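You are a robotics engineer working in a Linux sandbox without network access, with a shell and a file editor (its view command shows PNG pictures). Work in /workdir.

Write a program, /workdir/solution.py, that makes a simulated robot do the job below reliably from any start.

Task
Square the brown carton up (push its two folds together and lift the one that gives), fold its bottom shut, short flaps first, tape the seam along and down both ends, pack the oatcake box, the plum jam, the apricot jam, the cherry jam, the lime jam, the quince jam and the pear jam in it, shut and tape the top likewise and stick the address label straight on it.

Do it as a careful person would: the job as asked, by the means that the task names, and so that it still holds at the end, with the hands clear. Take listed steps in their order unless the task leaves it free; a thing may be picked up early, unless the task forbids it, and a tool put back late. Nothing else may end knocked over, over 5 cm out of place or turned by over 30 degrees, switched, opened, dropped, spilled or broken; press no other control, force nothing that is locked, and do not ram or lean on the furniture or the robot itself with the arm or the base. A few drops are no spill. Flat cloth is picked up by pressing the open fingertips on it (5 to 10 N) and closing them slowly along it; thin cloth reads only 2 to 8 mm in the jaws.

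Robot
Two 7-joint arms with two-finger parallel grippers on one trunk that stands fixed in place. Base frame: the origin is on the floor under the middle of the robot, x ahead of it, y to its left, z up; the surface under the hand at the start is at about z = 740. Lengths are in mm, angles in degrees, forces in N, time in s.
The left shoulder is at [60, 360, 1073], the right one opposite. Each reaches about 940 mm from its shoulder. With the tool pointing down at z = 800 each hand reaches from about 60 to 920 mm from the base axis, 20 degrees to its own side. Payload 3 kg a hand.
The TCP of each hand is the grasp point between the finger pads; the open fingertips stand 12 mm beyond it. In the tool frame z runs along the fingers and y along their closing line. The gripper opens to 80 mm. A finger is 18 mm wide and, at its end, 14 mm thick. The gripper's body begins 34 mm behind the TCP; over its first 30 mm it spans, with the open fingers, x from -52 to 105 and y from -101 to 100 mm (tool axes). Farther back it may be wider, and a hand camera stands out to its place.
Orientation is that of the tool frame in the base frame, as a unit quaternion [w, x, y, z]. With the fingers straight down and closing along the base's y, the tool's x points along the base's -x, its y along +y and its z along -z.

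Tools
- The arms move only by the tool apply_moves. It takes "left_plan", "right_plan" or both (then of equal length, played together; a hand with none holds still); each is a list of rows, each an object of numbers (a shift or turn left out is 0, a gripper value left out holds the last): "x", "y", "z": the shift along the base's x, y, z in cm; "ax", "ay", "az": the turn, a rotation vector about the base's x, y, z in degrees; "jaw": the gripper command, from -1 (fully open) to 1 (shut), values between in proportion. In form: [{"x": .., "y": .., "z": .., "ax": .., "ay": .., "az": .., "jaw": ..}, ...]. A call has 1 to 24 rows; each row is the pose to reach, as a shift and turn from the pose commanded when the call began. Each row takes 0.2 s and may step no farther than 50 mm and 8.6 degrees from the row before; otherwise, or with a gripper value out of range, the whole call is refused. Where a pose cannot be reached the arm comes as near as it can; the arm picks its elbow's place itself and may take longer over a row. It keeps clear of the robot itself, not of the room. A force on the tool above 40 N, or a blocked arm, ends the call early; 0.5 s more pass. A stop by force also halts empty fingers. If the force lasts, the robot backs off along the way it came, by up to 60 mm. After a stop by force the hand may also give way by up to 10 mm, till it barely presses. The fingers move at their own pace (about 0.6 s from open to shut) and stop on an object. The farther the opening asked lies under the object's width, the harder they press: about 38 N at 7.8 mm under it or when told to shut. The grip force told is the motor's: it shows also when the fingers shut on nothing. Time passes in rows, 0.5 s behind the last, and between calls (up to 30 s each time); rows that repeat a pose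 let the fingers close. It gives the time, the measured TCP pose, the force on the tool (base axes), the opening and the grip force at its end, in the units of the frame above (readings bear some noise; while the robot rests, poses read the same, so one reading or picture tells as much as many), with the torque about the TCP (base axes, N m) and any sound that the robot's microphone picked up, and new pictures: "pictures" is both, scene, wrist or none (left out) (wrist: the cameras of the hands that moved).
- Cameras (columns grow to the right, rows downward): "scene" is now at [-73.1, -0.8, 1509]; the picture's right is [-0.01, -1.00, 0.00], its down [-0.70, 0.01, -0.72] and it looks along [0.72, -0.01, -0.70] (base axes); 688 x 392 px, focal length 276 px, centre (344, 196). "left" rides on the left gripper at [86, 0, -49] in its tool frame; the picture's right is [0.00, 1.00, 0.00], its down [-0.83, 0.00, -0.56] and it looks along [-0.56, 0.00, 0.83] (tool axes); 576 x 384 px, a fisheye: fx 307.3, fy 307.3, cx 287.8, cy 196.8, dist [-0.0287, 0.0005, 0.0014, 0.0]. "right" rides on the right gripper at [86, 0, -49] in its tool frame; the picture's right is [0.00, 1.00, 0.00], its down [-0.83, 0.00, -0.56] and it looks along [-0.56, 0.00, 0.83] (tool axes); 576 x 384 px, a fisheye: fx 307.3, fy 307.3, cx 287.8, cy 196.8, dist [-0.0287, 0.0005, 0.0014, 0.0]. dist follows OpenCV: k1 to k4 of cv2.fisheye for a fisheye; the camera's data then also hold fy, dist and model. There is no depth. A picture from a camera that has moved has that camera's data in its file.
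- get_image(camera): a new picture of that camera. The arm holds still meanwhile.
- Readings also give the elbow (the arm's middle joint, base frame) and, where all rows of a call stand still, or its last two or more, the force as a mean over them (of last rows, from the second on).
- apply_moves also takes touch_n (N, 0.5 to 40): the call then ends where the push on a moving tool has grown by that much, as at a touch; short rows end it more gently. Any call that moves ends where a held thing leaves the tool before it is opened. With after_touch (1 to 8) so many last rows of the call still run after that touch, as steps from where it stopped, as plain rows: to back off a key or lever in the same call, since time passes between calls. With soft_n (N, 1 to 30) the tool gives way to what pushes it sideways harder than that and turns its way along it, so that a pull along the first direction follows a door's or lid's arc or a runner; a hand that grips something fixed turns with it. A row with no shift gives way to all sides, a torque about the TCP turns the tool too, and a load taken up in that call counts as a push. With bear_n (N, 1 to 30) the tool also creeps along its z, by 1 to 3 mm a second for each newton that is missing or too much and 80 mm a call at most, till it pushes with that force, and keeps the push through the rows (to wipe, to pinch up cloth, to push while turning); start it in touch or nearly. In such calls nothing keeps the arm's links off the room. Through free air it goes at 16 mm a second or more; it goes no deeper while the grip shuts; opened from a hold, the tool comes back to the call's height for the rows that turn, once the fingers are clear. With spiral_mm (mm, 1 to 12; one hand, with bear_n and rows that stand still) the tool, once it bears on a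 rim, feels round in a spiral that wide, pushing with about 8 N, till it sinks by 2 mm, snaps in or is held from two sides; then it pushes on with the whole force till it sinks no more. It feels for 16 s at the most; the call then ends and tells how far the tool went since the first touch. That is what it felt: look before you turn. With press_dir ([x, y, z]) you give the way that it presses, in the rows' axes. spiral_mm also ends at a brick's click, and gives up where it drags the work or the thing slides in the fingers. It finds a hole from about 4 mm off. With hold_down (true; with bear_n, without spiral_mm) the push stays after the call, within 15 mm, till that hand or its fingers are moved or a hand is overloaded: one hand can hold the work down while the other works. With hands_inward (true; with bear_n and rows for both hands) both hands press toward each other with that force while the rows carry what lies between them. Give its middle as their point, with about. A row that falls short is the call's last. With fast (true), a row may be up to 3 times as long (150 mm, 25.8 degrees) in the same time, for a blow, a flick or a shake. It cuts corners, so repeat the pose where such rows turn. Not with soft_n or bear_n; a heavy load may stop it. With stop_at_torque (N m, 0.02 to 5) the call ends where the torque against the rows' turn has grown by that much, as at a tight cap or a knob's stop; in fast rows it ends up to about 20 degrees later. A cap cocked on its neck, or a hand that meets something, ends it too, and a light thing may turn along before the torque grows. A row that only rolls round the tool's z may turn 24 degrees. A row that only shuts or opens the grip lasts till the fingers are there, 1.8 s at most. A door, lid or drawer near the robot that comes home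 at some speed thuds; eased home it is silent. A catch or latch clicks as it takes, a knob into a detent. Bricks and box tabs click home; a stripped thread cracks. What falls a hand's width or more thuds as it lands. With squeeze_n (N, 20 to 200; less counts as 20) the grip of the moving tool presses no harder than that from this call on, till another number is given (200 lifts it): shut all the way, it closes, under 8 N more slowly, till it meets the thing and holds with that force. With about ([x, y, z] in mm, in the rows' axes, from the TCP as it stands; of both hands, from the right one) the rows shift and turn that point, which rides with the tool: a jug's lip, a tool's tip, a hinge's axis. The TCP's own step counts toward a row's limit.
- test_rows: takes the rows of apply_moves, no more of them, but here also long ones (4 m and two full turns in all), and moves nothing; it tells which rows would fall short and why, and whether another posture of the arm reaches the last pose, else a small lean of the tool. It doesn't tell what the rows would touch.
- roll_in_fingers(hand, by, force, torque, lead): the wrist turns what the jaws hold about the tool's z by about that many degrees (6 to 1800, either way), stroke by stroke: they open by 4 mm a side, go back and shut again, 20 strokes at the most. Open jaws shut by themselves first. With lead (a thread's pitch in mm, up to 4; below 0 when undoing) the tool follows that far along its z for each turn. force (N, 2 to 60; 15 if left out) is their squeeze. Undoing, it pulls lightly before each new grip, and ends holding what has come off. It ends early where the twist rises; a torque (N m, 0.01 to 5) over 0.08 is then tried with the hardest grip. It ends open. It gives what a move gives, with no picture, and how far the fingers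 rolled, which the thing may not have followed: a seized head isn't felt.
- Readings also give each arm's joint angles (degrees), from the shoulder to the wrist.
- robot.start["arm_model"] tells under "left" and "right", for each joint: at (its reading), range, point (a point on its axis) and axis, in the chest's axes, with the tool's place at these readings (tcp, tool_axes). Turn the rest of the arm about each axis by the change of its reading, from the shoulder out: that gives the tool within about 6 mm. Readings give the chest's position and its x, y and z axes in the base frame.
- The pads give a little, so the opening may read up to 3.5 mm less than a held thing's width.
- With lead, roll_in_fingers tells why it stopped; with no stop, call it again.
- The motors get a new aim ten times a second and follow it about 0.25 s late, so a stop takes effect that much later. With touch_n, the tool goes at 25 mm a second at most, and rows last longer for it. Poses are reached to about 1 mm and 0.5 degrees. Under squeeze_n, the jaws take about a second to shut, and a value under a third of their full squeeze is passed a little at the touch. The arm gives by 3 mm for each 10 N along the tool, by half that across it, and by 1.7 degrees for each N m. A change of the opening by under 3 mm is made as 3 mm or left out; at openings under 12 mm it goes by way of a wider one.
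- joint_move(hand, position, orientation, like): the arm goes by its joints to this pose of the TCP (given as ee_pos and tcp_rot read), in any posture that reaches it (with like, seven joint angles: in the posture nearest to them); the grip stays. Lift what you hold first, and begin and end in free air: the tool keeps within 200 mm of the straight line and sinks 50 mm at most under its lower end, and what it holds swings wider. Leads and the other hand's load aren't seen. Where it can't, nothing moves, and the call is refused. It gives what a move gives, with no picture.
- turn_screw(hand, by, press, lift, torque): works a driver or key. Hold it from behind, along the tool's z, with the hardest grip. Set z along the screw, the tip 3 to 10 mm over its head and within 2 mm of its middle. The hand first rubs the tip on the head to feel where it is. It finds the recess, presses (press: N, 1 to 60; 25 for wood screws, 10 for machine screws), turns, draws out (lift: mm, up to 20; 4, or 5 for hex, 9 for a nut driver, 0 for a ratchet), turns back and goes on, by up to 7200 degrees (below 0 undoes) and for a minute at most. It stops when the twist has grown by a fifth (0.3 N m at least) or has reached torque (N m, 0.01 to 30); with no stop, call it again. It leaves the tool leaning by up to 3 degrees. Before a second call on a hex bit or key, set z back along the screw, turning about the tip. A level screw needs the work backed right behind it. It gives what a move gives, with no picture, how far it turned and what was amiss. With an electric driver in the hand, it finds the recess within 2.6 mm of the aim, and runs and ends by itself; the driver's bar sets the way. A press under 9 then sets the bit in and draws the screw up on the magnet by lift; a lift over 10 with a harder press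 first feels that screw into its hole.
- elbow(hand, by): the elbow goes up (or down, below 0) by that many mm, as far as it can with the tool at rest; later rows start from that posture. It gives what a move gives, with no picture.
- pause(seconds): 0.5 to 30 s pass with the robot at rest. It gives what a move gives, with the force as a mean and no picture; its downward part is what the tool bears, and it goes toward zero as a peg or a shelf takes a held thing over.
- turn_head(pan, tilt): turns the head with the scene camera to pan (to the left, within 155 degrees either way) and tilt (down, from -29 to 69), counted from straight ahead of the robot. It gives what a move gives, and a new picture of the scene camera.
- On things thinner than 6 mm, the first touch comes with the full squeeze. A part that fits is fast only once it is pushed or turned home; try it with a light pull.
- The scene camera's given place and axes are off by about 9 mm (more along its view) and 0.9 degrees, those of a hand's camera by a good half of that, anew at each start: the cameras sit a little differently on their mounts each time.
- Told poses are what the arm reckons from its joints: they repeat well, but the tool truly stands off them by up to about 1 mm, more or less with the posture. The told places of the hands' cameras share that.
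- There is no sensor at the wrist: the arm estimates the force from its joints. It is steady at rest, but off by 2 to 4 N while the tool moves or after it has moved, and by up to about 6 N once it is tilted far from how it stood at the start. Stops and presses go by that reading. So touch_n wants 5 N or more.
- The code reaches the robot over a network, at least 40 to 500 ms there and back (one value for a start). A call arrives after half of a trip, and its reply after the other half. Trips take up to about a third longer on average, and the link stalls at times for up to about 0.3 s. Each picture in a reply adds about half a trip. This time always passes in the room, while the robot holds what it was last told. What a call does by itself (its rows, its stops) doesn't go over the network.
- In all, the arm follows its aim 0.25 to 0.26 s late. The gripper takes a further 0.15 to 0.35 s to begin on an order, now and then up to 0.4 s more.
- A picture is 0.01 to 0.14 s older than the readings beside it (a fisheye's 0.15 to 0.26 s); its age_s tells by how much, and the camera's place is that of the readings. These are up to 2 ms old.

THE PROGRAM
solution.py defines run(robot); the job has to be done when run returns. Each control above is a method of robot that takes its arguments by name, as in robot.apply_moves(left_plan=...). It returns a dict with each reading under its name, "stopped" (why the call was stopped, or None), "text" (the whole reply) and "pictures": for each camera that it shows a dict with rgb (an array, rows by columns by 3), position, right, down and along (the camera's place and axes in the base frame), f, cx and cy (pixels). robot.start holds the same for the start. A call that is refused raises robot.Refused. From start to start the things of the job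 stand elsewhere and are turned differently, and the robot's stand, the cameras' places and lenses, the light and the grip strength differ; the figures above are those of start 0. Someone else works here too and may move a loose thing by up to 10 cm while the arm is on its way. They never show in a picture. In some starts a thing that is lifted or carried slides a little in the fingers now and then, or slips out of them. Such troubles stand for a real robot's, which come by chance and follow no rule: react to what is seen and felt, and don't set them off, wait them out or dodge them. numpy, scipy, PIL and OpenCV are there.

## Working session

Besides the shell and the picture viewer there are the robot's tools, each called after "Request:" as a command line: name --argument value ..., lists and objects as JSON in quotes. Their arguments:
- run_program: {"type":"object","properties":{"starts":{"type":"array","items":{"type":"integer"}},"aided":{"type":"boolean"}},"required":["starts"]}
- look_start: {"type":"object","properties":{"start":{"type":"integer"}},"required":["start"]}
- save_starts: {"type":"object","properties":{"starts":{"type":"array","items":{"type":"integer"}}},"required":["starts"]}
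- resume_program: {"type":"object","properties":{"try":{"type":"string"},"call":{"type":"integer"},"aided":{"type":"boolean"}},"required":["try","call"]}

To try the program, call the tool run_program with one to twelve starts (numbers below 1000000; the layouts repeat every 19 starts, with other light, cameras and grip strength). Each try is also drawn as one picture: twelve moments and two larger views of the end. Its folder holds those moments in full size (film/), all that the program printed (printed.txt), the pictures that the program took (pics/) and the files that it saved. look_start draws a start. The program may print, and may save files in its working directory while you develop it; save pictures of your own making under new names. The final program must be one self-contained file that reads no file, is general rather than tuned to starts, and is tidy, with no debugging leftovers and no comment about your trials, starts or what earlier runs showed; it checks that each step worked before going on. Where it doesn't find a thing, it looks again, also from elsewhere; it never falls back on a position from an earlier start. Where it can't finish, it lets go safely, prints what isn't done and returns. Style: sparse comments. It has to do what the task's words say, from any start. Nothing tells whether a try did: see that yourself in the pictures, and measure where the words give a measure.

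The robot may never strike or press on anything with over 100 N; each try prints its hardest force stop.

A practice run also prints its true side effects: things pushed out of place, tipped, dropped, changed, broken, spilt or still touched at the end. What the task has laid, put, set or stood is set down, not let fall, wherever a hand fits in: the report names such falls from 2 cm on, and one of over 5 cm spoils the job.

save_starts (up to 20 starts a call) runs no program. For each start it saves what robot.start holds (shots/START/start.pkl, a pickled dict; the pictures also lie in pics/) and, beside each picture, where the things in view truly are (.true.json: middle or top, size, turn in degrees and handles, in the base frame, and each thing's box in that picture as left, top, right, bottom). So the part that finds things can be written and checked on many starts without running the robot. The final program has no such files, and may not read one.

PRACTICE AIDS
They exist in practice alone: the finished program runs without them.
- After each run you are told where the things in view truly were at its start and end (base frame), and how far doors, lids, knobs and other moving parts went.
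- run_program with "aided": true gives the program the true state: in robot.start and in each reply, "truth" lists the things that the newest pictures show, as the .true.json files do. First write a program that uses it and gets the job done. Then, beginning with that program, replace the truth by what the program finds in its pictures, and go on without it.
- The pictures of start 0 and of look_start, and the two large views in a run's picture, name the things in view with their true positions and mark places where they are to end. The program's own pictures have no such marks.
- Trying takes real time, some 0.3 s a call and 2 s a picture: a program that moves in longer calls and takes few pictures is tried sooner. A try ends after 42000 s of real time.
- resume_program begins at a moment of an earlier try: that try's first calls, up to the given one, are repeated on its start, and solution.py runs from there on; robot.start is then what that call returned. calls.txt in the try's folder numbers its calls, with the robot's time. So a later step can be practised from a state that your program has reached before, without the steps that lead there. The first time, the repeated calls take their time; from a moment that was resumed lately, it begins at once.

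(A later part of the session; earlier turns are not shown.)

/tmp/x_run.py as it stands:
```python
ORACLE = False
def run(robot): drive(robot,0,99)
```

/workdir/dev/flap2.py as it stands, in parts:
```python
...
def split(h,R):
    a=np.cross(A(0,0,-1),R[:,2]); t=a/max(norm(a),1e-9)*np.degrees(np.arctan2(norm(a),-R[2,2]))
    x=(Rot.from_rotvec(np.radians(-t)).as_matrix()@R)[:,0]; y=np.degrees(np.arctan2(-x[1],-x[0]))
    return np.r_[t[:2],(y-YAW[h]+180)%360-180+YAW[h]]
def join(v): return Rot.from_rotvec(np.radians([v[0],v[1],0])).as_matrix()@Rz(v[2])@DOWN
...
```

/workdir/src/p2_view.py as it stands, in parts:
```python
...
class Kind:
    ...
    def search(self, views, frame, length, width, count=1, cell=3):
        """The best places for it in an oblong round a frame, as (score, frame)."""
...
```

```bash
cd /workdir; cat src/p1_core.py
```

```text
"""Squares a flat carton, shuts and tapes its bottom, packs it, shuts and tapes its top, labels it."""
from collections import namedtuple
from contextlib import suppress
from itertools import product

import cv2
import numpy as np
from scipy.optimize import least_squares, linear_sum_assignment
from scipy.spatial.transform import Rotation

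LEFT, RIGHT = 'left', 'right'
SIDES = {LEFT: 1, RIGHT: -1}
TABLE = 740.0


class Trouble(Exception):
    """A step did not work."""


class Stopped(Trouble):
    """A move ended early."""


class Slipped(Trouble):
    """What a hand held has left it."""


def require(condition, complaint):
    if not condition:
        raise Trouble(complaint)


# ---------------------------------------------------------------- geometry

def vec(*values):
    return np.array(values, float)


def norm(v):
    return float(np.linalg.norm(v))


def unit(v):
    return np.asarray(v, float) / norm(v)


def cos(degrees):
    return np.cos(np.radians(degrees))


def sin(degrees):
    return np.sin(np.radians(degrees))


def bearing(v):
    return float(np.degrees(np.arctan2(v[1], v[0])))


def wrap(angle, period=360, about=0):
    return (angle - about + period / 2) % period - period / 2 + about


def turn(rotvec):
    return Rotation.from_rotvec(np.radians(rotvec)).as_matrix()


def rotvec(R):
    return np.degrees(Rotation.from_matrix(R).as_rotvec())


def Rx(angle):
    return turn(vec(angle, 0, 0))


def Ry(angle):
    return turn(vec(0, angle, 0))


def Rz(angle):
    return turn(vec(0, 0, angle))


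def tool(z, x):
    """The orientation with the fingers along z and the hand's camera on the side of x."""
    z = unit(z)
    x = unit(vec(*x) - z * (z @ x))
    return np.c_[x, np.cross(z, x), z]


DOWN = tool((0, 0, -1), (-1, 0, 0))
UP = vec(0, 0, 1)


class Frame:
    """A place and a turn on the table; heights stay those of the base frame."""

    def __init__(self, x, y, yaw):
        self.x, self.y, self.yaw = float(x), float(y), float(yaw)
        self.origin, self.R = vec(x, y, 0), Rz(yaw)

    def at(self, *p):
        return self.origin + self.R @ vec(*p)

    def points(self, P):
        return self.origin + P @ self.R.T

    def local(self, P):
        return (P - self.origin) @ self.R

    def pose(self, p, R, *more):
        return (self.at(*p), self.R @ R, *more)

    def moved(self, x, y, yaw=0):
        return Frame(*self.at(x, y, 0)[:2], self.yaw + yaw)

    def distance(self, other):
        return norm(self.origin - other.origin)


BASE = Frame(0, 0, 0)


# ---------------------------------------------------------------- arms

class Arm:
    """Kinematics of one arm, for many postures at once."""

    def __init__(self, model, chest):
        self.zero = vec(*model['at'])
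        self.low, self.high = np.array(model['range']).T
        self.points = np.array(model['point']) + chest
        self.axes = np.array([unit(a) for a in model['axis']])
        self.tcp = vec(*model['tcp']) + chest
        self.R = Rotation.from_matrix(np.array(model['tool_axes']).T).as_matrix()

    def forward(self, q):
        R, t = np.tile(np.eye(3), (len(q), 1, 1)), np.zeros((len(q), 3))
        points, axes = [], []
        for point, axis, angle in zip(self.points, self.axes, (q - self.zero).T):
            points.append(R @ point + t)
            axes.append(R @ axis)
            R = R @ turn(angle[:, None] * axis)
            t = points[-1] - R @ point
        return R @ self.tcp + t, R @ self.R, np.stack(points, 1), np.stack(axes, 1)

    def follow(self, q, p, R, rounds=3):
        """Goes to the poses by the least joint motion, as the robot does. Gives joints and miss."""
        for i in range(rounds + 1):
            tcp, now, points, axes = self.forward(q)
            error = np.c_[p - tcp, np.radians(rotvec(R @ now.transpose(0, 2, 1))) * 300]
            if i == rounds:
                return q, np.linalg.norm(error, axis=1)
            Jt = np.radians(np.concatenate([np.cross(axes, tcp[:, None] - points), axes * 300], 2))
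            for _ in range(2):
                step = (Jt @ np.linalg.solve(Jt.transpose(0, 2, 1) @ Jt + .05 * np.eye(6), error[..., None]))[..., 0]
                Jt = Jt * ~((q <= self.low) & (step < 0) | (q >= self.high) & (step > 0))[..., None]
            step *= np.minimum(1, 15 / (abs(step).max(1, keepdims=True) + 1e-9))
            q = np.clip(q + step, self.low, self.high)

    def slack(self, q):
        """Degrees to the nearest joint limit; a stretched elbow counts as one."""
        return np.minimum(np.minimum(q - self.low, self.high - q).min(1), q[:, 3] - 32)

    def links(self, q):
        """Balls round elbow and wrist: their middles and radii."""
        tcp, R, P, X = self.forward(q)
        bend = P[:, 4] + 384 * X[:, 4] * np.sign(((P[:, 3] - P[:, 4]) * X[:, 4]).sum(1))[:, None]
        return (np.stack([P[:, 2], bend, P[:, 3] + 60 * X[:, 3], P[:, 3] - 60 * X[:, 3],
                          P[:, 4] + 65 * X[:, 5], P[:, 4] - 65 * X[:, 5], tcp - 240 * R[..., 2]], 1),
                vec(75, 75, 72, 72, 60, 60, 58))


YAW_MIDDLE = {LEFT: -53, RIGHT: 57}


def lean_and_yaw(hand, R):
    axis = np.cross(-UP, R[:, 2])
    lean = axis / max(norm(axis), 1e-9) * np.degrees(np.arctan2(norm(axis), -R[2, 2]))
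    return vec(*lean[:2], wrap(bearing(-(turn(-lean) @ R)[:, 0]), about=YAW_MIDDLE[hand]))


def swing(hand, start, end):
    """Poses from start to end that turn the wrist the way its last joint can go."""
    a, b = lean_and_yaw(hand, start[1]), lean_and_yaw(hand, end[1])
    count = int(max(norm(end[0] - start[0]) / 44, norm(b - a) / 7)) + 1
    share = np.arange(1, count + 1)[:, None] / count
    v = a + (b - a) * share
    return list(zip(start[0] + (end[0] - start[0]) * share, turn(v * (1, 1, 0)) @ turn(v * UP) @ DOWN))


def subdivide(paths, step, degrees):
    """Cuts paths of waypoints (position, orientation[, opening]) into short rows that run together."""
    rows, last = [], [path[0] for path in paths]
    for stops in list(zip(*paths))[1:]:
        goals = [(*w, *old[len(w):]) for w, old in zip(stops, last)]
        moves = [(w[0] - old[0], rotvec(w[1] @ old[1].T)) for w, old in zip(goals, last)]
        count = int(max(max(norm(d) / step, norm(r) / degrees) for d, r in moves)) + 1
        for share in np.arange(1, count + 1) / count:
            rows.append([(old[0] + d * share, turn(r * share) @ old[1], *w[2:])
                         for old, (d, r), w in zip(last, moves, goals)])
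        last = goals
    return rows


class Bot:
    """Moves the hands through waypoints."""

    def __init__(self, robot):
        self.robot, self.state = robot, robot.start
        self.aim = {h: self.pose(h) for h in SIDES}
        self.opening = {h: self.width(h) for h in SIDES}
        self.heard = ''

    def pose(self, hand):
        w, x, y, z = self.state[hand + '_tcp_rot']
        return vec(*self.state[hand + '_ee_pos']), Rotation.from_quat([x, y, z, w]).as_matrix()

    def joints(self, hand):
        return vec(*self.state[hand + '_joint angles'])

    def force(self, hand):
        return vec(*self.state[hand + '_contact_force'])

    def torque(self, hand):
        return vec(*self.state[hand + '_wrist_torque'])

    def width(self, hand):
        return self.state[hand + '_gripper_width']

    def play(self, paths, frame=BASE, step=40, degrees=7, rest=0, **options):
        """Plays a path for each hand, together, and rests some rows at the end."""
        count = max(map(len, paths.values()))
        rows = subdivide([[(*self.aim[h], self.opening[h])] + [frame.pose(*w) for w in (path + path[-1:] * count)[:count]]
                          for h, path in paths.items()], step, degrees)
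        rows += rows[-1:] * rest
        for part in np.array_split(np.arange(len(rows)), -(-len(rows) // 24)):
            self.send(dict(zip(paths, zip(*(rows[i] for i in part)))), options)

    def send(self, rows, options):
        for h in rows:
            p0, R0 = self.aim[h]
            options = {**options, h + '_plan': [
                dict(zip(('x', 'y', 'z', 'ax', 'ay', 'az', 'jaw'),
                         map(float, (*(p - p0) / 10, *rotvec(R @ R0.T), np.clip(1 - w / 40, -1, 1)))))
                for p, R, w in rows[h]]}
        self.state = self.robot.apply_moves(**options)
        self.heard += ' '.join(line for line in self.state['text'].split('\n') if line.startswith('heard'))
        short = 'out of reach' in self.state['text']
        for h in rows:
            self.aim[h] = self.pose(h) if self.state['stopped'] or short else rows[h][-1][:2]
            self.opening[h] = rows[h][-1][2]
        self.check_stop()
        if short and max(norm(self.pose(h)[0] - rows[h][-1][0]) for h in rows) > 8:
            raise Trouble('a pose is out of reach')

    def check_stop(self):
        why = self.state['stopped']
        if why:
            raise Slipped('a thing slipped out of the fingers') if 'left the tool' in why else Stopped(why.split(';')[0])

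    def shift(self, shifts, frame=BASE, **options):
        """Moves hands by one or more offsets from where they are aimed."""
        self.play({h: [(self.aim[h][0] + frame.R @ d, self.aim[h][1]) for d in np.atleast_2d(ds)]
                   for h, ds in shifts.items()}, **options)

    def grip(self, hand, opening, **options):
        self.play({hand: [(*self.aim[hand], opening)]}, rest=1, **options)
        return self.width(hand)

    def feel(self, hand, places, newtons=7):
        """Goes slowly to one or more places, and tells whether a touch ended the move."""
        try:
            self.play({hand: [(p, self.aim[hand][1]) for p in np.atleast_2d(places)]}, step=5, touch_n=newtons)
        except Stopped:
            return True
        return False

    def press(self, hands, push, newtons, stiffness, reach):
        """Creeps along each hand's way till push() reads this force. Gives the distance gone."""
        gone = 0
        for _ in range(6):
            step = np.clip((newtons - push()) / stiffness, max(-4, -reach - gone), min(4, reach - gone))
            if abs(newtons - push()) < max(2, newtons / 7) or abs(step) < .2:
                break
            self.shift({h: way * step for h, way in hands.items()}, step=3, rest=2)
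            gone += step
        return gone

    def reposture(self, hand, p, R, like):
        x, y, z, w = Rotation.from_matrix(R).as_quat()
        self.state = self.robot.joint_move(hand=hand, position=[float(v) for v in p], like=[float(v) for v in like],
                                           orientation=[float(v) for v in (w, x, y, z)])
        self.aim[hand] = self.pose(hand)
        self.check_stop()
```

```bash
cd /workdir; cat src/go.sh; cat dev/lg.py; python3 dev/lg.py 082_start34 'CARTON|FAIL|STEP|REFUSED|THINGS' | cut -c1-260
```

```text
#!/bin/bash
# go.sh ORACLE first last [run]   builds the dev solution; with a run, embeds that run's state for the first step
cd /workdir/src
python3 - "$@" <<'P' > /tmp/x_run.py
import sys,glob,base64
o,first,last=sys.argv[1:4]; print('ORACLE =',bool(int(o)))
if len(sys.argv)>4:
    f=glob.glob(f'/workdir/runs/{sys.argv[4]}/state{first}_*.pkl')[0]; n=int(f[:-4].split('_')[-1]); print('resume at call',n,file=sys.stderr)
    print(f'import base64\ndef run(robot): drive(robot,{first},{last},base64.b64decode({base64.b64encode(open(f,"rb").read())!r}),{n})')
else: print(f'def run(robot): drive(robot,{first},{last})')
P
./mk.sh dbg.py $EXTRA /tmp/x_run.py
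import sys,json,glob,numpy as np
np.set_printoptions(precision=0,suppress=True,linewidth=220)
# lg.py run [from to]  : says and notes; with a range all calls
runs=sorted(glob.glob('/workdir/runs/'+sys.argv[1]+'*')); rng=list(map(int,sys.argv[2:4])) if len(sys.argv)>3 else None
pat=sys.argv[2] if len(sys.argv)==3 else None
import re
I=lambda v:'['+' '.join('%d'%round(x) for x in v)+']'
for run in runs:
  if len(runs)>1: print('==',run.split('/')[-1])
  for l in open(run+'/log.jsonl'):
    r=json.loads(l); o=None
    if rng and not rng[0]<=r['n']<=rng[1]: continue
    note=re.sub(r'\(the readings.*?\)|; the commanded pose.*?(/|$)|stopped in ','',r.get('note','')).replace('the force on the tool ','')
    w='>'.join(r.get('where','').split('>')[-3:])
    if r['call']=='say': o=f"{r['n']} {r['text']}"
    elif rng:
        o=f"{r['n']} {r['call'][:5]} {w} "+('' if r['call']=='get_image' else ' '.join(f"{h[0]}{I(r[h+'_ee_pos'])}F{I(r[h+'_contact_force'])}w{r[h+'_gripper_width']:.0f}" for h in ('left','right')))+' '+note[:200]
    elif note and not re.fullmatch(r'(heard: (rip|snap|, )+|row \d+ \(\w+ hand\): changed by as much as was asked| / )+',note): o=f"{r['n']} {w} {note[:220]}"
    if o and (not pat or re.search(pat,o)): print(o)
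0 STEP 0 looking round wall 0
20 THINGS [('oatca', 782, 422, -22), ('label', 940, 283, 13), ('tape ', 867, -355, 8), ('flat ', 716, 21, 13), ('lime ', 652, -226, 0), ('quinc', 676, -336, 0), ('plum ', 660, 293, 0), ('apric', 663, 399, 0), ('cherr', 781, 303, 0), ('pear ', 738, -228, 0)] ta
20 STEP 1 making room wall 40
93 STEP 2 squaring the carton wall 190
111 CARTON lying 2 guess (700.6, -91.9, 6.4) [85] got (695.4, -92.5, 6.6) [78] 0.67 true (696.0, -91.5, 6.1) [78] [78.5]
111 STEP 3 standing it bottom up wall 245
124 STEP 4 shutting the bottom wall 284
134 CARTON bottom 2 guess (672.0, -59.2, -10.2) [0, 0, 0, 0] got (671.6, -59.1, -9.7) [0, 0, 0, 0] 0.77 true (672.0, -60.0, -10.4) [0, 0, 0, 0] [89.9]
142 CARTON bottom 2 guess (671.6, -59.1, -9.7) [50, 50, 0, 0] got (671.3, -61.1, -10.0) [48, 50, 0, 0] 0.74 true (672.0, -60.0, -10.4) [50, 51, 0, 0] [89.7]
155 CARTON bottom 2 guess (671.3, -61.1, -10.0) [85, 85, 25, 25] got (672.1, -58.8, -12.1) [80, 82, 18, 25] 0.77 true (673.0, -60.0, -12.3) [83, 83, 22, 22] [89.9]
165 CARTON bottom 2 guess (672.1, -58.8, -12.1) [87, 87, 44, 44] got (670.6, -69.4, -31.1) [82, 80, 20, 24] 0.74 true (671.5, -70.0, -31.4) [83, 83, 22, 22] [89.9]
175 CARTON bottom 2 guess (670.6, -69.4, -31.1) [87, 87, 44, 44] got (671.2, -71.3, -47.2) [82, 80, 20, 22] 0.73 true (671.5, -70.5, -47.3) [83, 83, 22, 22] [89.9]
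182 FAIL <lambda>:1748>shut:1579>inspect:1231>travel:741>require:30 Trouble('no safe way for the arm')
```

```bash
cd /workdir; cat src/p4_moves.py
```

```text
# ---------------------------------------------------------------- manoeuvres, in the carton's frame
# Its seam runs along y. A manoeuvre gives one hand's legs, each a list of waypoints.

LONG, SHORT, FLAP = 87, 122, 85              # hinges from the middle; a flap's length
RIM, HIGH_RIM = TABLE + 99, TABLE + 183      # the short flaps' hinges: top up, bottom up
LONG_RIM, LID = 4, 6                         # the long flaps' hinges and their top, over that


def lengthwise(side, lean):
    return Rx(-side * lean) @ DOWN


def crosswise(side, lean):
    return Rx(-side * lean) @ Rz(-side * 90) @ DOWN


def level(side, roll, dip):
    return Ry(-roll) @ tool((0, -side * cos(dip), -sin(dip)), (0, 0, 1))


def by_point(place, R, point, *opening):
    """The waypoint that brings a point of the tool to a place."""
    return (vec(*place) - R @ point, R, *opening)


def offset(waypoint, *shift):
    return (waypoint[0] + shift, *waypoint[1:])


def on_flap(hinge, way, angle, reach, R, opening, finger=0):
    """A fingertip behind a flap that has folded by an angle toward a way."""
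    along, behind = way * sin(angle) + UP * cos(angle), UP * sin(angle) - way * cos(angle)
    lead = np.clip(-8 * behind @ R, -1, 1)
    point = vec(9 * lead[0], finger * (opening / 2 + 7) + 7 * lead[1], 12)
    return by_point(hinge + along * reach + 2 * behind, R, point, opening)


def opening_legs(side, first, slide, sunk=10):
    """Pushes the two folds together and lifts the right one, from the angle at which the walls stand.
    On the way the hands slide the carton by (x, y, yaw)."""
    def left(angle, push):
        lean = np.interp(angle, (16, 30, 50, 80), (-8, 10, 10, 33))
        depth = np.interp(lean, (-8, 10), (6, 0))
        y = 205 - 110 * (1 - cos(angle)) + 3 * sin(angle) - push
        return by_point((0, y, TABLE + 1 + 18 * sin(max(lean, 10)) + depth * .8), crosswise(1, lean), (-9, 0, 12 - depth), 48)

    def right(angle, push):
        lean = np.interp(angle, (40, 88), (0, -40))
        depth = np.interp(angle, (0, 40, 50, 88), (7, 4, 8, 10))
        y = -35 - 110 * (1 - cos(angle)) - 170 * cos(angle) - 4 * sin(angle) + push
        z = TABLE + np.interp(angle, (0, 5, 40, 50), (11, 5, -1, 3)) + 170 * sin(angle)
        return by_point((0, y, z), crosswise(-1, lean), (-9.5, 0, 12 - depth), 48)

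    def at(angle, push=None):
        push = np.interp(angle, (8, 16, 40, 50), (14, 9, 5, 2)) if push is None else push
        return offset((left if side > 0 else right)(angle, push), 0, 25 * (1 - cos(first)), 0)

    def slid(waypoints, share=1):
        return [Frame(*vec(*slide) * share).pose(*w) for w in waypoints]

    def beyond(angle, y, z):
        return offset(top[-1], 0, 170 * (cos(102) - cos(angle)) + y, 170 * (sin(angle) - sin(102)) + z)

    beside = at(first, -14)
    top = [offset(at(88), 0, y * (side < 0), z * (side < 0)) for y, z in ((12, 0), (26, -2))]
    lift = [slid([at(a)], ramp(a, 30, 88))[0] for a in (5, 8, 12, 16, 22, 30, 40, 50, 60, 70, 80, 88) if a > first]
    if side > 0:
        clear = [offset(top[-1], 0, y, z) for y, z in ((45, 4), (90, 60), (90, 150))]
        rest = clear, clear[-1:], clear[-1:], clear[-1:]
    else:
        rest = (top[-1:], [beyond(a, 0, -sunk - 8 * ramp(a, 102, 120)) for a in range(105, 121, 5)],
                [beyond(a, 0, -sunk - 8) for a in range(125, 141, 5)],
                [beyond(a, -14, 4) for a in range(130, 94, -5)] + [beyond(95, -74, 64)])
    return ([offset(beside, 0, 0, 110), offset(beside, 0, 0, 50)], [offset(beside, 0, 0, 20), beside, at(first)],
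            lift + slid(top), *map(slid, rest))


def clasp(side, frame, z, roll, dip, half=115):
    """A hand's fingertips on the carton's end wall."""
    edge = 9 * np.sign(dip)
    return frame.pose(*by_point(vec(0, side * half, z) + Ry(-roll) @ vec(0, 0, edge), level(side, roll, dip), (edge, 0, 12), 72))


def tumbling_legs(side, start, goal, low, high, rolls, dips, carry):
    """Clasps the carton by its ends, turns it about its length and sets it down at the goal."""
    def at(share, z, half=115):
        frame = Frame(*(start.origin + (goal.origin - start.origin) * share)[:2], start.yaw + (goal.yaw - start.yaw) * share)
        return clasp(side, frame, z, np.interp(share, (0, 1), rolls), np.interp(share, np.linspace(0, 1, len(dips)), dips), half)

    return ([at(0, low + 150, 155), at(0, low + 80, 152)], [at(0, low + 20, 150), at(0, low, 140)],
            [at(0, low, 128), at(0, low, 118)],
            [at(share, carry) for share in np.linspace(0, 1, 13)] + [at(1, high + 8)], [at(1, high), at(1, high, 132)],
            [at(1, high + 20, 150), at(1, high + 150, 158)])


def crease_short_legs(side, rim, first):
    """Folds a short flap in and past level, from the angle at which it stands."""
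    R, hinge, way = lengthwise(side, 12), vec(10, side * SHORT, rim), vec(0, -side, 0)
    fold = [on_flap(hinge, way, a, np.interp(a, (0, 45, 90, 135), (58, 52, 36, 28)), R, 80, -side) for a in range(0, 106, 7)]
    lead = [offset(fold[0], 0, side * (FLAP * sin(-a) + min(5, -a / 4)), FLAP * (cos(a) - 1)) for a in np.arange(first, 0, 8)]
    start = (lead + fold)[0]
    return ([offset(start, 0, side * 30, 130), offset(start, 0, side * 15, 0)], lead + fold,
            fold[-2:-9:-2] + [offset(fold[-8], 0, side * 40, 110)])


def tuck_legs(side, rim):
    """One finger keeps a short flap down while the other draws a long flap over it."""
    end = -side

    def at(y, z, roll, opening):
        R = level(side, end * roll, 20)
        point = (-9, -end * np.sign(R[0, 1]) * (opening / 2 + 14), 12)
        return by_point((end * 29, side * y, rim + z), R, point, opening)

    def astride(angle):
        reach, roll = 58 - .22 * angle, angle
        for _ in range(4):
            out = 2 + 11.5 * abs(sin(angle - roll))
            d = vec(LONG - 29 - reach * sin(angle) + out * cos(angle), 8 + reach * cos(angle) + out * sin(angle))
            span = np.sqrt(d @ d - 11.5 ** 2)
            roll = bearing(d) - bearing((span, 11.5))
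        return at(95, -11, roll, span - 14)

    pinch = [at(95, -11, roll, 80) for roll in (18, 22, 26, 30, 34)]
    for angle in (0, 5, 10, 15, 20, 25, 30, 35, 40, 46, 52, 58, 64):
        pinch += [(*pinch[-1][:2], astride(angle)[2]), astride(angle)]
    ease = [offset(w, 0, 0, 1.5 * i) for i, w in enumerate(pinch[-2:-15:-2], 1)]
    return ([at(165, 170, 15, 80), at(160, 32, 15, 80)],
            [at(140, 32, 15, 80), at(97, 30, 15, 80), at(96, 0, 15, 80), at(95, -11, 15, 80)], pinch + ease,
            [offset(ease[-1], 0, 0, 17), offset(ease[-1], 0, side * 45, 22)], [offset(ease[-1], 0, side * 70, 120)])


def crease_long_legs(side, rim):
    end = -side
    R, hinge = crosswise(side, 28), vec(end * LONG, side * 6, rim + LONG_RIM)
    fold = [on_flap(hinge, vec(-end, 0, 0), a, 62, R, 50, -end * np.sign(R[0, 1])) for a in range(5, 91, 5)]
    return ([offset(fold[0], 0, side * 90, 80), offset(fold[0], end * 4, side * 20, 45), offset(fold[0], end * 4, 0, 0)],
            fold, [offset(fold[-1], end * 8, 0, 22), offset(fold[-1], end * 28, 0, 50)],
            [offset(fold[-1], end * 30, side * 20, 80), offset(fold[-1], end * 30, side * 150, 130)])


def hold_legs(side, rim):
    """Both fingers of one hand press the long flaps shut. Then it lets the tape gun pass,
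    and steadies the carton on the taped end."""
    top = rim + LID

    def at(angle):
        x, z = LONG - 67 * sin(angle) + 2 * cos(angle), 67 * cos(angle) + 2 * sin(angle)
        return by_point((0, side * 70, rim + LONG_RIM + z), crosswise(side, 28), (9, 0, 12), min(80, 2 * x))

    shut, R = [at(a) for a in range(45, 91, 5)], crosswise(side, 2)
    stay, over = by_point((0, -side * 45, top), R, (9, 0, 12)), (vec(-35, side * 45, top + 290), R)
    aside = (vec(-45, side * 410, top + 300), R)
    return ([offset(shut[0], 0, 0, 60), offset(shut[0], 0, 0, 8)], shut + [offset(shut[-1], 0, 0, -d) for d in (2, 4)],
            [offset(shut[-1], 0, 0, 8)],
            [(*offset(shut[-1], 0, side * 30, 48)[:2], 80), (vec(-15, side * 270, top + 150), crosswise(side, 20)), aside],
            [over, offset(stay, 0, 0, 200)], [offset(stay, 0, 0, 20)], [offset(stay, 0, 0, -4)],
            [offset(stay, 0, 0, 120), over], [offset(aside, 0, side * 30, 20)])


def spread_short_legs(side):
    R, hinge = crosswise(side, 8), vec(0, side * SHORT, RIM + 2)
    fold = [on_flap(hinge, vec(0, side, 0), a, np.interp(a, (0, 30, 90), (68, 66, 62)), R, 60) for a in np.linspace(0, 115, 18)]
    return ([offset(fold[0], 0, -side * 12, 110), offset(fold[0], 0, -side * 12, 0)], fold,
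            fold[15:6:-2] + [offset(fold[7], 0, 0, 90)])


def spread_long_legs(side):
    R, hinge = crosswise(side, 28), vec(side * LONG, side * 6, RIM + 6)
    fold = [on_flap(hinge, vec(side, 0, 0), a, 68, R, 30, side * np.sign(R[0, 1])) for a in range(0, 46, 5)]
    return ([offset(fold[0], -side * 10, side * 120, 110), offset(fold[0], -side * 10, side * 30, 80),
             offset(fold[0], -side * 10, 0, 0)], fold,
            fold[6::-3] + [offset(fold[0], 0, side * 30, 80), offset(fold[0], 0, side * 160, 130)])


LABEL_HOLD = tool((1, 0, -1), (0, 1, 0))


def peeling_legs():
    """In the label's frame: scoops up its free end and, once the fingers have shut, peels it off its stand."""
    legs = [(-95, 90), (-85, 30)], [(-85, 8), (-55, 6), (-46, 12), (-40, 20)], [(-50, 30)], [(-80, 150)]
    return [[(vec(x, 0, LABEL_TOP + z), LABEL_HOLD) for x, z in leg] for leg in legs]


def labelling_legs(side):
    """Sets the hanging label's edge on the far flap, lays it down and draws the opened fingers off."""
    legs = [(3, 150), (3, 110)], [(3, 92), (10, 80), (26, 55), (38, 32), (42, 21)], [(72, 21)], [(102, 90)]
    return [[(vec(44, y, RIM + LID + z), Rz(-90) @ LABEL_HOLD) for y, z in leg] for leg in legs]


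ROLLER = vec(183, -31, 0)
GUN_UPRIGHT = tool((1, 0, 0), (0, 0, 1)) @ DOWN.T
GUN_HOLD = Ry(7) @ DOWN
GUN_HANGS = vec(570, -20, 1220), GUN_UPRIGHT @ GUN_HOLD


def trimming_legs(side):
    """The tape gun sags in the fingers as it is lifted. The other hand pushes its head back till it hangs plumb."""
    legs = [(140, 190), (140, 30)], [(40, 30)], [(64, 30), (64, 220)]
    return [[(GUN_HANGS[0] + (x, side * y, -135), level(side, 0, 12), 0) for x, y in leg] for leg in legs]


def taping_legs(side, top, first=8, short=0):
    """Rolls tape up the right wall, along the seam and down the left wall, and cuts it.
    The gun leans along each push, since the fingers bear little twist."""
    def at(y, z, lean):
        G = Rx(lean) @ GUN_UPRIGHT
        return vec(0, y, top + z) + G @ (vec(short, 0, 0) - ROLLER), G @ GUN_HOLD

    legs = ([(-165, 100, 8), (-165, 70, 18)], [(-165, -55, first)], [(-142, -55, first), (-130, -55, first)],
            [(-130, -30, first), (-130, -6, first), (-134, 4, 20), (-134, 11, 14), (-128, 15, 8), (-114, 15, 8), (-108, 12, 8)],
            [(-22, 12, 8)], [(30, 12.3, -20), (116, 12.3, -35), (118, 11.5, -66)],
            [(y, z, -66) for y, z in ((124, 11), (129, 11), (136, 9), (141, 3), (142, -8), (137, -11), (131, -17))],
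            [(129, -24, -66), (129, -57, -66)],
            [(130, -57, -36), (170, -57, -45)], [(170, 100, -30), (-120, 120, -10)])
    return [[at(*w) for w in leg] for leg in legs]
```

```bash
cd /workdir; python3 dev/lg.py 082_start34 142 182 | cut -c1-250; ls runs/082_start34 | head -80; cat dev/sheet.py
```

```text
142 get_i shut:1579>inspect:1232>look:1159  
142 CARTON bottom 2 guess (671.6, -59.1, -9.7) [50, 50, 0, 0] got (671.3, -61.1, -10.0) [48, 50, 0, 0] 0.74 true (672.0, -60.0, -10.4) [50, 51, 0, 0] [89.7]
143 apply begin:1494>travel:746>play:237 l[667 155 1121]F[-1 0 2]w80 r[680 -272 1120]F[-1 -1 -1]w80 
144 apply begin:1494>travel:746>play:237 l[625 123 1119]F[0 0 0]w80 r[718 -247 1118]F[1 -2 -1]w80 
145 apply shut:1587>perform:1506>play:237 l[624 119 981]F[1 0 1]w80 r[719 -242 980]F[3 -1 -1]w80 
146 apply shut:1587>perform:1506>play:237 l[612 53 942]F[0 -2 13]w80 r[731 -176 944]F[1 4 15]w80 
147 apply shut:1587>perform:1506>play:237 l[643 49 958]F[-1 0 19]w44 r[702 -172 958]F[2 0 20]w45 
148 apply shut:1587>perform:1506>play:237 l[640 50 963]F[-1 2 6]w51 r[702 -173 962]F[-1 -2 3]w51 
149 apply shut:1587>perform:1506>play:237 l[648 94 983]F[-1 1 1]w51 r[694 -217 982]F[1 0 0]w51 
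150 apply shut:1587>perform:1506>play:237 l[653 119 1081]F[-1 0 2]w51 r[690 -242 1080]F[1 -1 -2]w51 
151 apply inspect:1231>travel:746>play:237 l[686 154 1098]F[0 -1 2]w80 r[644 -291 1105]F[2 1 -2]w80 
152 apply inspect:1231>travel:746>play:237 l[715 186 1114]F[1 -1 1]w80 r[628 -309 1113]F[1 1 -2]w80 
153 pause shut:1579>inspect:1232>look:1158 l[715 186 1114]F[1 0 1]w80 r[628 -309 1113]F[1 1 -2]w80 
154 get_i shut:1579>inspect:1232>look:1159  
155 get_i shut:1579>inspect:1232>look:1159  
155 CARTON bottom 2 guess (671.3, -61.1, -10.0) [85, 85, 25, 25] got (672.1, -58.8, -12.1) [80, 82, 18, 25] 0.77 true (673.0, -60.0, -12.3) [83, 83, 22, 22] [89.9]
156 apply begin:1494>travel:746>play:237 l[573 64 1080]F[1 0 2]w50 r[771 -182 1080]F[2 1 -1]w50 
157 apply shut:1584>perform:1506>play:237 l[550 -23 1000]F[1 1 1]w50 r[794 -96 1000]F[0 0 -1]w50 
158 apply shut:1584>perform:1506>play:237 l[583 -38 996]F[-11 4 6]w48 r[767 -93 997]F[12 -3 0]w48 row 11 (left hand): passed its limit at 46 N 
159 apply back_out:1500>shift:263>play:237 l[587 -27 1018]F[-3 3 0]w50 r[762 -100 1020]F[4 -1 -4]w49 
160 apply back_out:1500>shift:263>play:237 l[592 -8 1034]F[0 -1 1]w50 r[757 -119 1034]F[1 0 -1]w50 
161 apply back_out:1500>shift:263>play:237 l[592 -8 1134]F[1 -1 1]w50 r[757 -119 1135]F[-1 0 -2]w50 
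162 apply inspect:1231>travel:746>play:237 l[727 186 1096]F[-1 0 2]w80 r[616 -299 1096]F[1 1 -2]w80 
163 pause shut:1579>inspect:1232>look:1158 l[727 186 1097]F[-1 0 2]w80 r[616 -299 1097]F[1 1 -2]w80 
164 get_i shut:1579>inspect:1232>look:1159  
165 get_i shut:1579>inspect:1232>look:1159  
165 CARTON bottom 2 guess (672.1, -58.8, -12.1) [87, 87, 44, 44] got (670.6, -69.4, -31.1) [82, 80, 20, 24] 0.74 true (671.5, -70.0, -31.4) [83, 83, 22, 22] [89.9]
166 apply begin:1494>travel:746>play:237 l[619 79 1080]F[-1 0 3]w50 r[721 -213 1080]F[0 0 -1]w50 
167 apply shut:1584>perform:1506>play:237 l[569 4 999]F[0 2 1]w50 r[772 -139 999]F[0 -1 -1]w50 
168 apply shut:1584>perform:1506>play:237 l[596 -19 996]F[-6 8 3]w48 r[752 -130 998]F[8 -6 0]w48 row 11 (left hand): passed its limit at 44 N 
169 apply back_out:1500>shift:263>play:237 l[603 -11 1019]F[-3 3 0]w50 r[745 -136 1021]F[2 -2 -2]w49 
170 apply back_out:1500>shift:263>play:237 l[613 6 1034]F[1 0 -1]w50 r[734 -151 1036]F[0 1 -2]w50 
171 apply back_out:1500>shift:263>play:237 l[613 6 1134]F[1 3 0]w50 r[734 -151 1136]F[1 0 -1]w50 
172 apply inspect:1231>travel:746>play:237 l[761 143 1096]F[0 1 0]w80 r[539 -279 1096]F[2 0 0]w80 
173 pause shut:1579>inspect:1232>look:1158 l[761 142 1096]F[0 2 0]w80 r[539 -279 1096]F[2 0 0]w80 
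174 get_i shut:1579>inspect:1232>look:1159  
175 get_i shut:1579>inspect:1232>look:1159  
175 CARTON bottom 2 guess (670.6, -69.4, -31.1) [87, 87, 44, 44] got (671.2, -71.3, -47.2) [82, 80, 20, 22] 0.73 true (671.5, -70.5, -47.3) [83, 83, 22, 22] [89.9]
176 apply begin:1494>travel:746>play:237 l[662 84 1080]F[-1 0 0]w50 r[679 -224 1079]F[-1 0 1]w50 
177 apply shut:1584>perform:1506>play:237 l[594 26 1000]F[0 0 1]w50 r[748 -165 999]F[1 0 -2]w50 
178 apply shut:1584>perform:1506>play:237 l[614 -1 996]F[-5 8 7]w49 r[737 -151 997]F[5 -6 1]w48 row 10 (left hand): passed its limit at 43 N 
179 apply back_out:1500>shift:263>play:237 l[621 5 1019]F[-2 3 0]w49 r[728 -155 1020]F[2 -4 -2]w49 
180 apply back_out:1500>shift:263>play:237 l[636 18 1034]F[0 1 2]w50 r[712 -167 1036]F[3 2 1]w50 
181 apply back_out:1500>shift:263>play:237 l[636 17 1134]F[-2 1 0]w50 r[712 -167 1136]F[2 0 -1]w50 
182 apply travel:739>travel:746>play:237 l[520 288 1059]F[1 -1 2]w50 r[713 -167 1136]F[0 0 -1]w50 
182 FAIL <lambda>:1748>shut:1579>inspect:1231>travel:741>require:30 Trouble('no safe way for the arm')
calls.txt
film
film.png
log.jsonl
p003_left.png
p004_right.png
p007_left.png
p008_right.png
p011_left.png
p012_right.png
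p015_left.png
p016_right.png
p019_left.png
p020_right.png
p023_left.png
p038_left.png
p050_right.png
p064_right.png
p076_right.png
p092_left.png
p093_right.png
p097_left.png
p098_right.png
p110_left.png
p111_right.png
p133_left.png
p134_right.png
p141_left.png
p142_right.png
p154_left.png
p155_right.png
p164_left.png
p165_right.png
p174_left.png
p175_right.png
p183_left.png
p184_right.png
pics
printed.txt
solution.py
state1_20.pkl
state2_93.pkl
state3_111.pkl
state4_124.pkl
import sys
from PIL import Image,ImageDraw
# sheet.py cols scale files...
cols=int(sys.argv[1]); sc=float(sys.argv[2]); ims=[]
for f in sys.argv[3:]:
    f,*c=f.split('@'); f=sorted(__import__('glob').glob(f))[-1]; a=Image.open(f).convert('RGB')
    if c: a=a.crop(tuple(map(int,c[0].split(','))))
    a=a.resize((int(a.width*sc),int(a.height*sc)),Image.LANCZOS); ImageDraw.Draw(a).text((3,3),f.split('/')[-1],fill=(255,255,0)); ims.append(a)
w=max(a.width for a in ims);h=max(a.height for a in ims)
W=Image.new('RGB',(w*min(cols,len(ims)),h*((len(ims)+cols-1)//cols)))
for i,a in enumerate(ims): W.paste(a,((i%cols)*w,(i//cols)*h))
W.save('/workdir/v/a.png')
```

```bash
cd /workdir; ls runs/082_start34/film; python3 dev/sheet.py 2 1.3 runs/082_start34/p154_left.png runs/082_start34/p155_right.png runs/082_start34/p164_left.png runs/082_start34/p165_right.png; python3 - <<'P'
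import json
for l in open('runs/082_start34/log.jsonl'):
    r=json.loads(l)
    if r['n'] in (157,158,167,168) and r['call']!='say':
        print(r['n'],r['note'],r['left_joint angles'],r['right_joint angles'],r['left_elbow'],r['right_elbow'],r['time_s'])
P
grep -n '^15[6-9]' runs/082_start34/calls.txt | cut -c1-300
```

```text
00_0s.png
01_26s.png
02_45s.png
03_71s.png
04_89s.png
05_117s.png
06_141s.png
07_180s.png
08_213s.png
09_266s.png
10_314s.png
11_378s.png
157  [27.0, 13.5, 6.3, 115.3, 35.0, 46.7, -92.4] [25.0, 41.2, -14.0, 73.7, 39.9, 59.0, -81.9] [193.1, 281.9, 1361.2] [312.1, -265.0, 1258.1] 332.6
158 stopped in row 11 (left hand): the force on the tool passed its limit at 46 N (the readings are from after the stop); the commanded pose is now the measured one [29.6, 19.2, 3.2, 107.8, 33.7, 47.6, -91.2] [28.7, 35.2, -15.4, 84.6, 41.0, 52.9, -83.6] [216.2, 266.1, 1344.0] [287.0, -261.1, 1284.9] 335.2
167  [24.0, 18.1, 4.4, 106.9, 31.3, 60.7, -110.0] [28.3, 31.2, -16.8, 92.1, 41.9, 44.4, -70.7] [218.0, 283.2, 1348.0] [274.8, -271.0, 1301.9] 347.8
168 stopped in row 11 (left hand): the force on the tool passed its limit at 44 N (the readings are from after the stop); the commanded pose is now the measured one [8.1, 25.4, 23.9, 99.8, 21.1, 58.7, -103.0] [30.4, 27.8, -16.3, 98.2, 41.6, 39.1, -69.6] [257.0, 298.1, 1326.2] [259.0, -270.1, 1315.9] 351.0
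156:156 330.6 s apply_moves
157:157 332.6 s apply_moves
158:158 335.2 s apply_moves
159:159 336.4 s apply_moves
```

View /workdir/v/a.png

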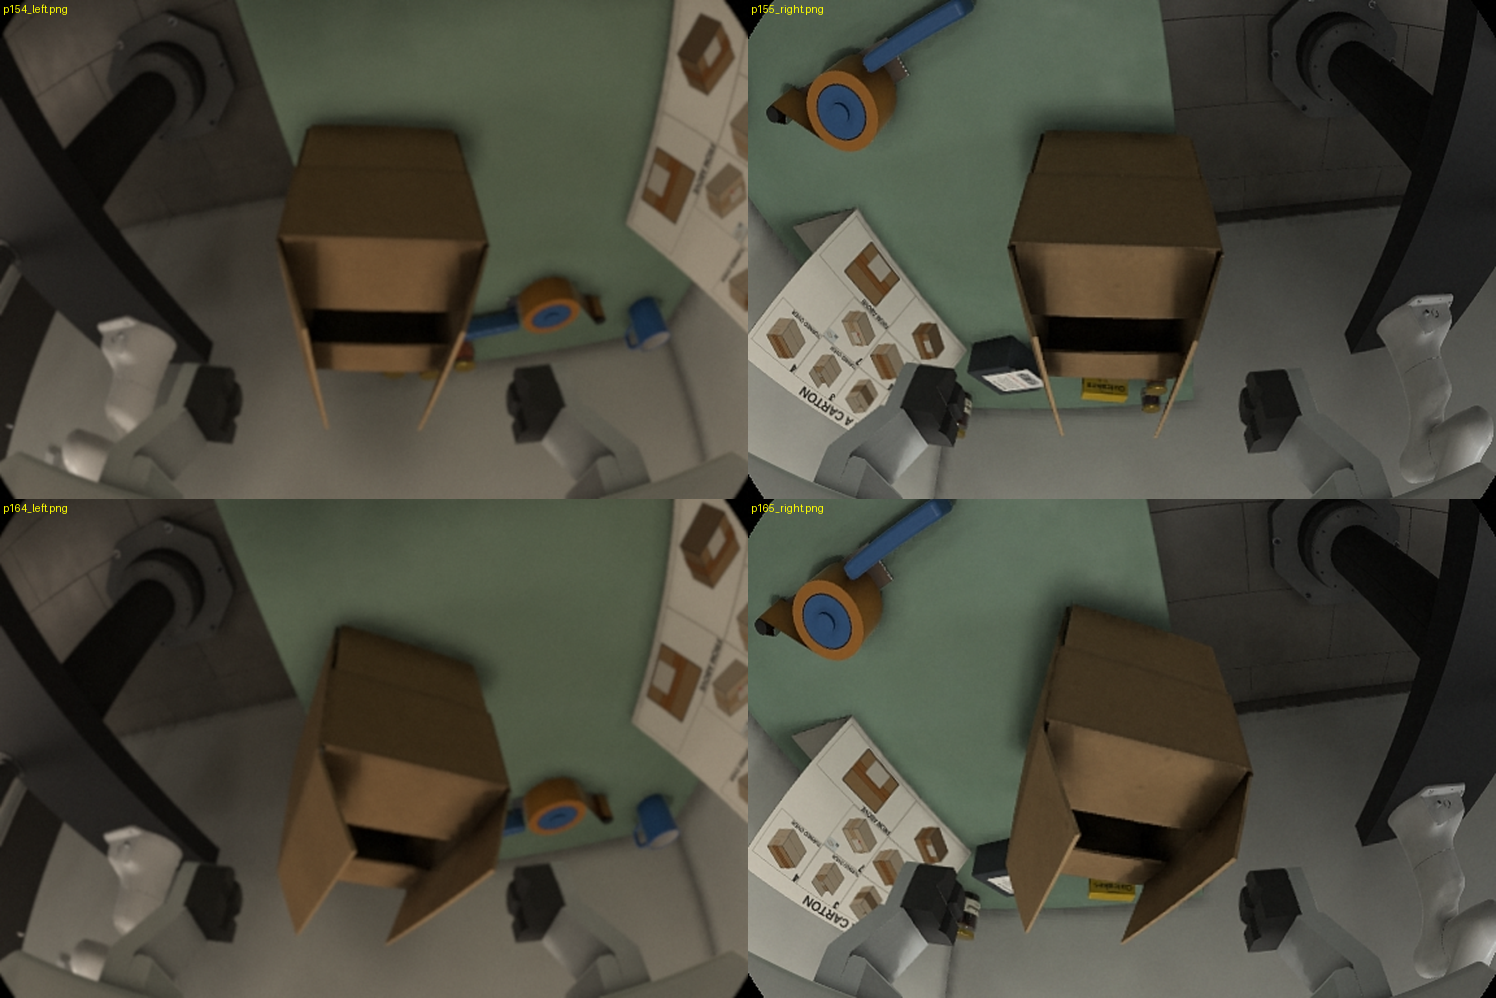

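```bash
cd /workdir; cat > dev/t40.py <<'P'
import json,glob,re,sys
for run in sorted(glob.glob('/workdir/runs/*')):
    try: L=[json.loads(l) for l in open(run+'/log.jsonl')]
    except: continue
    if int(run.split('/')[-1][:3])<int(sys.argv[1]): continue
    prev=None; stop=''; out=[]
    for r in L:
        if r['call']=='say' and r['text'].startswith('CARTON') and 'true' in r['text']:
            m=re.search(r'guess \(.*?\) \[(.*?)\] got.*true \((.*?)\) \[(.*?)\]',r['text'])
            if m.group(1)=='87, 87, 44, 44' and prev: out.append(f"{r['tag'][-3:]} [{prev[2]}]->[{m.group(3)}] dyaw {float(m.group(2).split(',')[2])-float(prev[1].split(',')[2]):.1f} {stop}")
            prev=m.groups(); stop=''
        elif 'passed its limit' in r.get('note',''): stop+=re.search(r'row \d+',r['note']).group(0)+' '+re.search(r'at \d+ N',r['note']).group(0)
    if out: print(run.split('/')[-1],' | '.join(out))
P
python3 dev/t40.py 40
```

```text
071_start0 tom [84, 84, 25, 25]->[87, 87, 44, 44] dyaw -0.3 
071_start13 tom [85, 85, 28, 28]->[87, 87, 43, 44] dyaw -0.2 
071_start3 tom [85, 85, 27, 28]->[87, 87, 44, 45] dyaw -0.2 
072_start0 tom [85, 85, 27, 27]->[87, 87, 44, 44] dyaw -0.2  | top [85, 85, 26, 28]->[87, 87, 43, 43] dyaw -0.2  | top [87, 87, 43, 43]->[87, 87, 43, 43] dyaw 5.9 
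072_start11 tom [84, 85, 28, 24]->[87, 87, 43, 44] dyaw -0.5  | top [84, 85, 25, 26]->[87, 87, 43, 44] dyaw 0.0  | top [87, 87, 43, 44]->[87, 87, 43, 43] dyaw 6.6 
072_start13 tom [84, 84, 24, 24]->[87, 87, 43, 43] dyaw -0.2  | top [84, 84, 24, 24]->[87, 87, 43, 44] dyaw 0.0  | top [87, 87, 43, 44]->[87, 87, 43, 43] dyaw 4.9 
072_start3 tom [84, 84, 25, 23]->[87, 87, 45, 45] dyaw -0.2  | top [84, 85, 25, 26]->[87, 87, 44, 45] dyaw 0.0  | top [87, 87, 44, 45]->[87, 87, 44, 44] dyaw 6.6 
075_start10 tom [84, 84, 26, 25]->[87, 87, 43, 43] dyaw 0.0  | tom [87, 87, 43, 43]->[87, 87, 42, 42] dyaw 3.2  | top [86, 86, 26, 29]->[87, 87, 43, 44] dyaw 0.0  | top [87, 87, 43, 44]->[87, 87, 43, 44] dyaw 8.5 
075_start14 tom [84, 84, 25, 25]->[87, 87, 44, 44] dyaw -0.2 
075_start15 tom [85, 84, 25, 22]->[87, 87, 45, 45] dyaw -0.7  | tom [87, 87, 45, 45]->[87, 87, 44, 44] dyaw 2.9 
075_start2 tom [84, 84, 24, 24]->[87, 87, 44, 44] dyaw -0.5  | top [85, 85, 24, 28]->[87, 87, 44, 44] dyaw 0.0  | top [87, 87, 44, 44]->[87, 87, 43, 43] dyaw 4.7 
075_start4 tom [84, 84, 23, 22]->[87, 87, 44, 44] dyaw -0.5  | tom [87, 87, 44, 44]->[87, 87, 43, 43] dyaw 2.4  | top [85, 85, 24, 28]->[87, 87, 43, 44] dyaw 0.0  | top [87, 87, 43, 44]->[87, 87, 43, 43] dyaw 5.3 
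075_start7 tom [84, 85, 25, 20]->[87, 87, 44, 44] dyaw -1.5  | top [84, 84, 23, 25]->[87, 87, 43, 43] dyaw -0.2  | top [87, 87, 43, 43]->[87, 87, 43, 43] dyaw 5.3 
075_start8 tom [84, 84, 25, 23]->[87, 87, 43, 43] dyaw -0.5  | top [84, 84, 24, 23]->[87, 87, 43, 43] dyaw 0.0  | top [87, 87, 43, 43]->[87, 87, 42, 42] dyaw 5.8 
081_start12 tom [84, 84, 25, 25]->[87, 87, 44, 44] dyaw -0.8 
081_start16 tom [84, 84, 24, 23]->[87, 87, 44, 44] dyaw -1.2  | tom [87, 87, 44, 44]->[87, 87, 43, 43] dyaw 2.9 
081_start17 tom [85, 85, 28, 26]->[87, 87, 44, 44] dyaw 0.0 
081_start18 tom [84, 84, 23, 22]->[87, 87, 43, 44] dyaw -0.8  | tom [87, 87, 43, 44]->[87, 87, 42, 43] dyaw 2.7  | top [84, 84, 25, 25]->[87, 87, 43, 43] dyaw -0.2  | top [87, 87, 43, 43]->[87, 87, 43, 43] dyaw 5.7 
081_start6 tom [84, 84, 24, 24]->[87, 87, 43, 44] dyaw -1.0  | top [84, 84, 24, 26]->[87, 87, 43, 43] dyaw 0.0  | top [87, 87, 43, 43]->[87, 87, 42, 42] dyaw 3.6 
081_start9 tom [84, 84, 24, 24]->[87, 87, 44, 44] dyaw -1.0  | top [85, 85, 25, 29]->[87, 87, 43, 44] dyaw 0.0  | top [87, 87, 43, 44]->[87, 87, 43, 43] dyaw 5.0 
082_start16 tom [84, 84, 23, 22]->[87, 87, 44, 44] dyaw -1.4  | tom [87, 87, 44, 44]->[87, 87, 44, 44] dyaw 3.3  | top [84, 84, 24, 23]->[87, 87, 44, 44] dyaw -0.8  | top [87, 87, 44, 44]->[87, 87, 43, 43] dyaw 7.5 
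082_start20 tom [84, 84, 23, 23]->[87, 87, 44, 44] dyaw -1.2  | top [85, 84, 27, 26]->[87, 87, 43, 44] dyaw 0.0  | top [87, 87, 43, 44]->[87, 87, 43, 43] dyaw 5.0 
082_start22 tom [84, 84, 24, 24]->[87, 87, 44, 44] dyaw -0.6  | top [84, 84, 24, 25]->[87, 87, 43, 44] dyaw 0.0  | top [87, 87, 43, 44]->[87, 87, 43, 43] dyaw 4.6 
082_start26 tom [84, 84, 24, 24]->[87, 87, 44, 45] dyaw -0.7  | tom [87, 87, 44, 45]->[87, 87, 44, 44] dyaw 2.6  | top [84, 85, 24, 26]->[87, 87, 44, 44] dyaw 0.0  | top [87, 87, 44, 44]->[87, 87, 44, 44] dyaw 5.7 
082_start27 tom [84, 84, 24, 24]->[87, 87, 44, 44] dyaw -1.2  | top [84, 85, 25, 27]->[87, 87, 43, 44] dyaw 0.0  | top [87, 87, 43, 44]->[87, 87, 43, 44] dyaw 5.1 
082_start32 tom [84, 84, 24, 24]->[87, 87, 44, 44] dyaw -0.5  | top [84, 84, 25, 25]->[87, 87, 44, 44] dyaw 0.0  | top [87, 87, 44, 44]->[87, 87, 43, 43] dyaw 4.1 
082_start34 tom [83, 83, 22, 22]->[83, 83, 22, 22] dyaw -19.1 row 11 at 46 N | tom [83, 83, 22, 22]->[83, 83, 22, 22] dyaw -15.9 row 11 at 44 N
082_start9 tom [84, 84, 23, 23]->[87, 87, 43, 44] dyaw -0.8  | tom [87, 87, 43, 44]->[87, 87, 43, 43] dyaw 2.9  | top [84, 84, 24, 25]->[87, 87, 43, 43] dyaw 0.0  | top [87, 87, 43, 43]->[87, 87, 42, 43] dyaw 5.1 
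```

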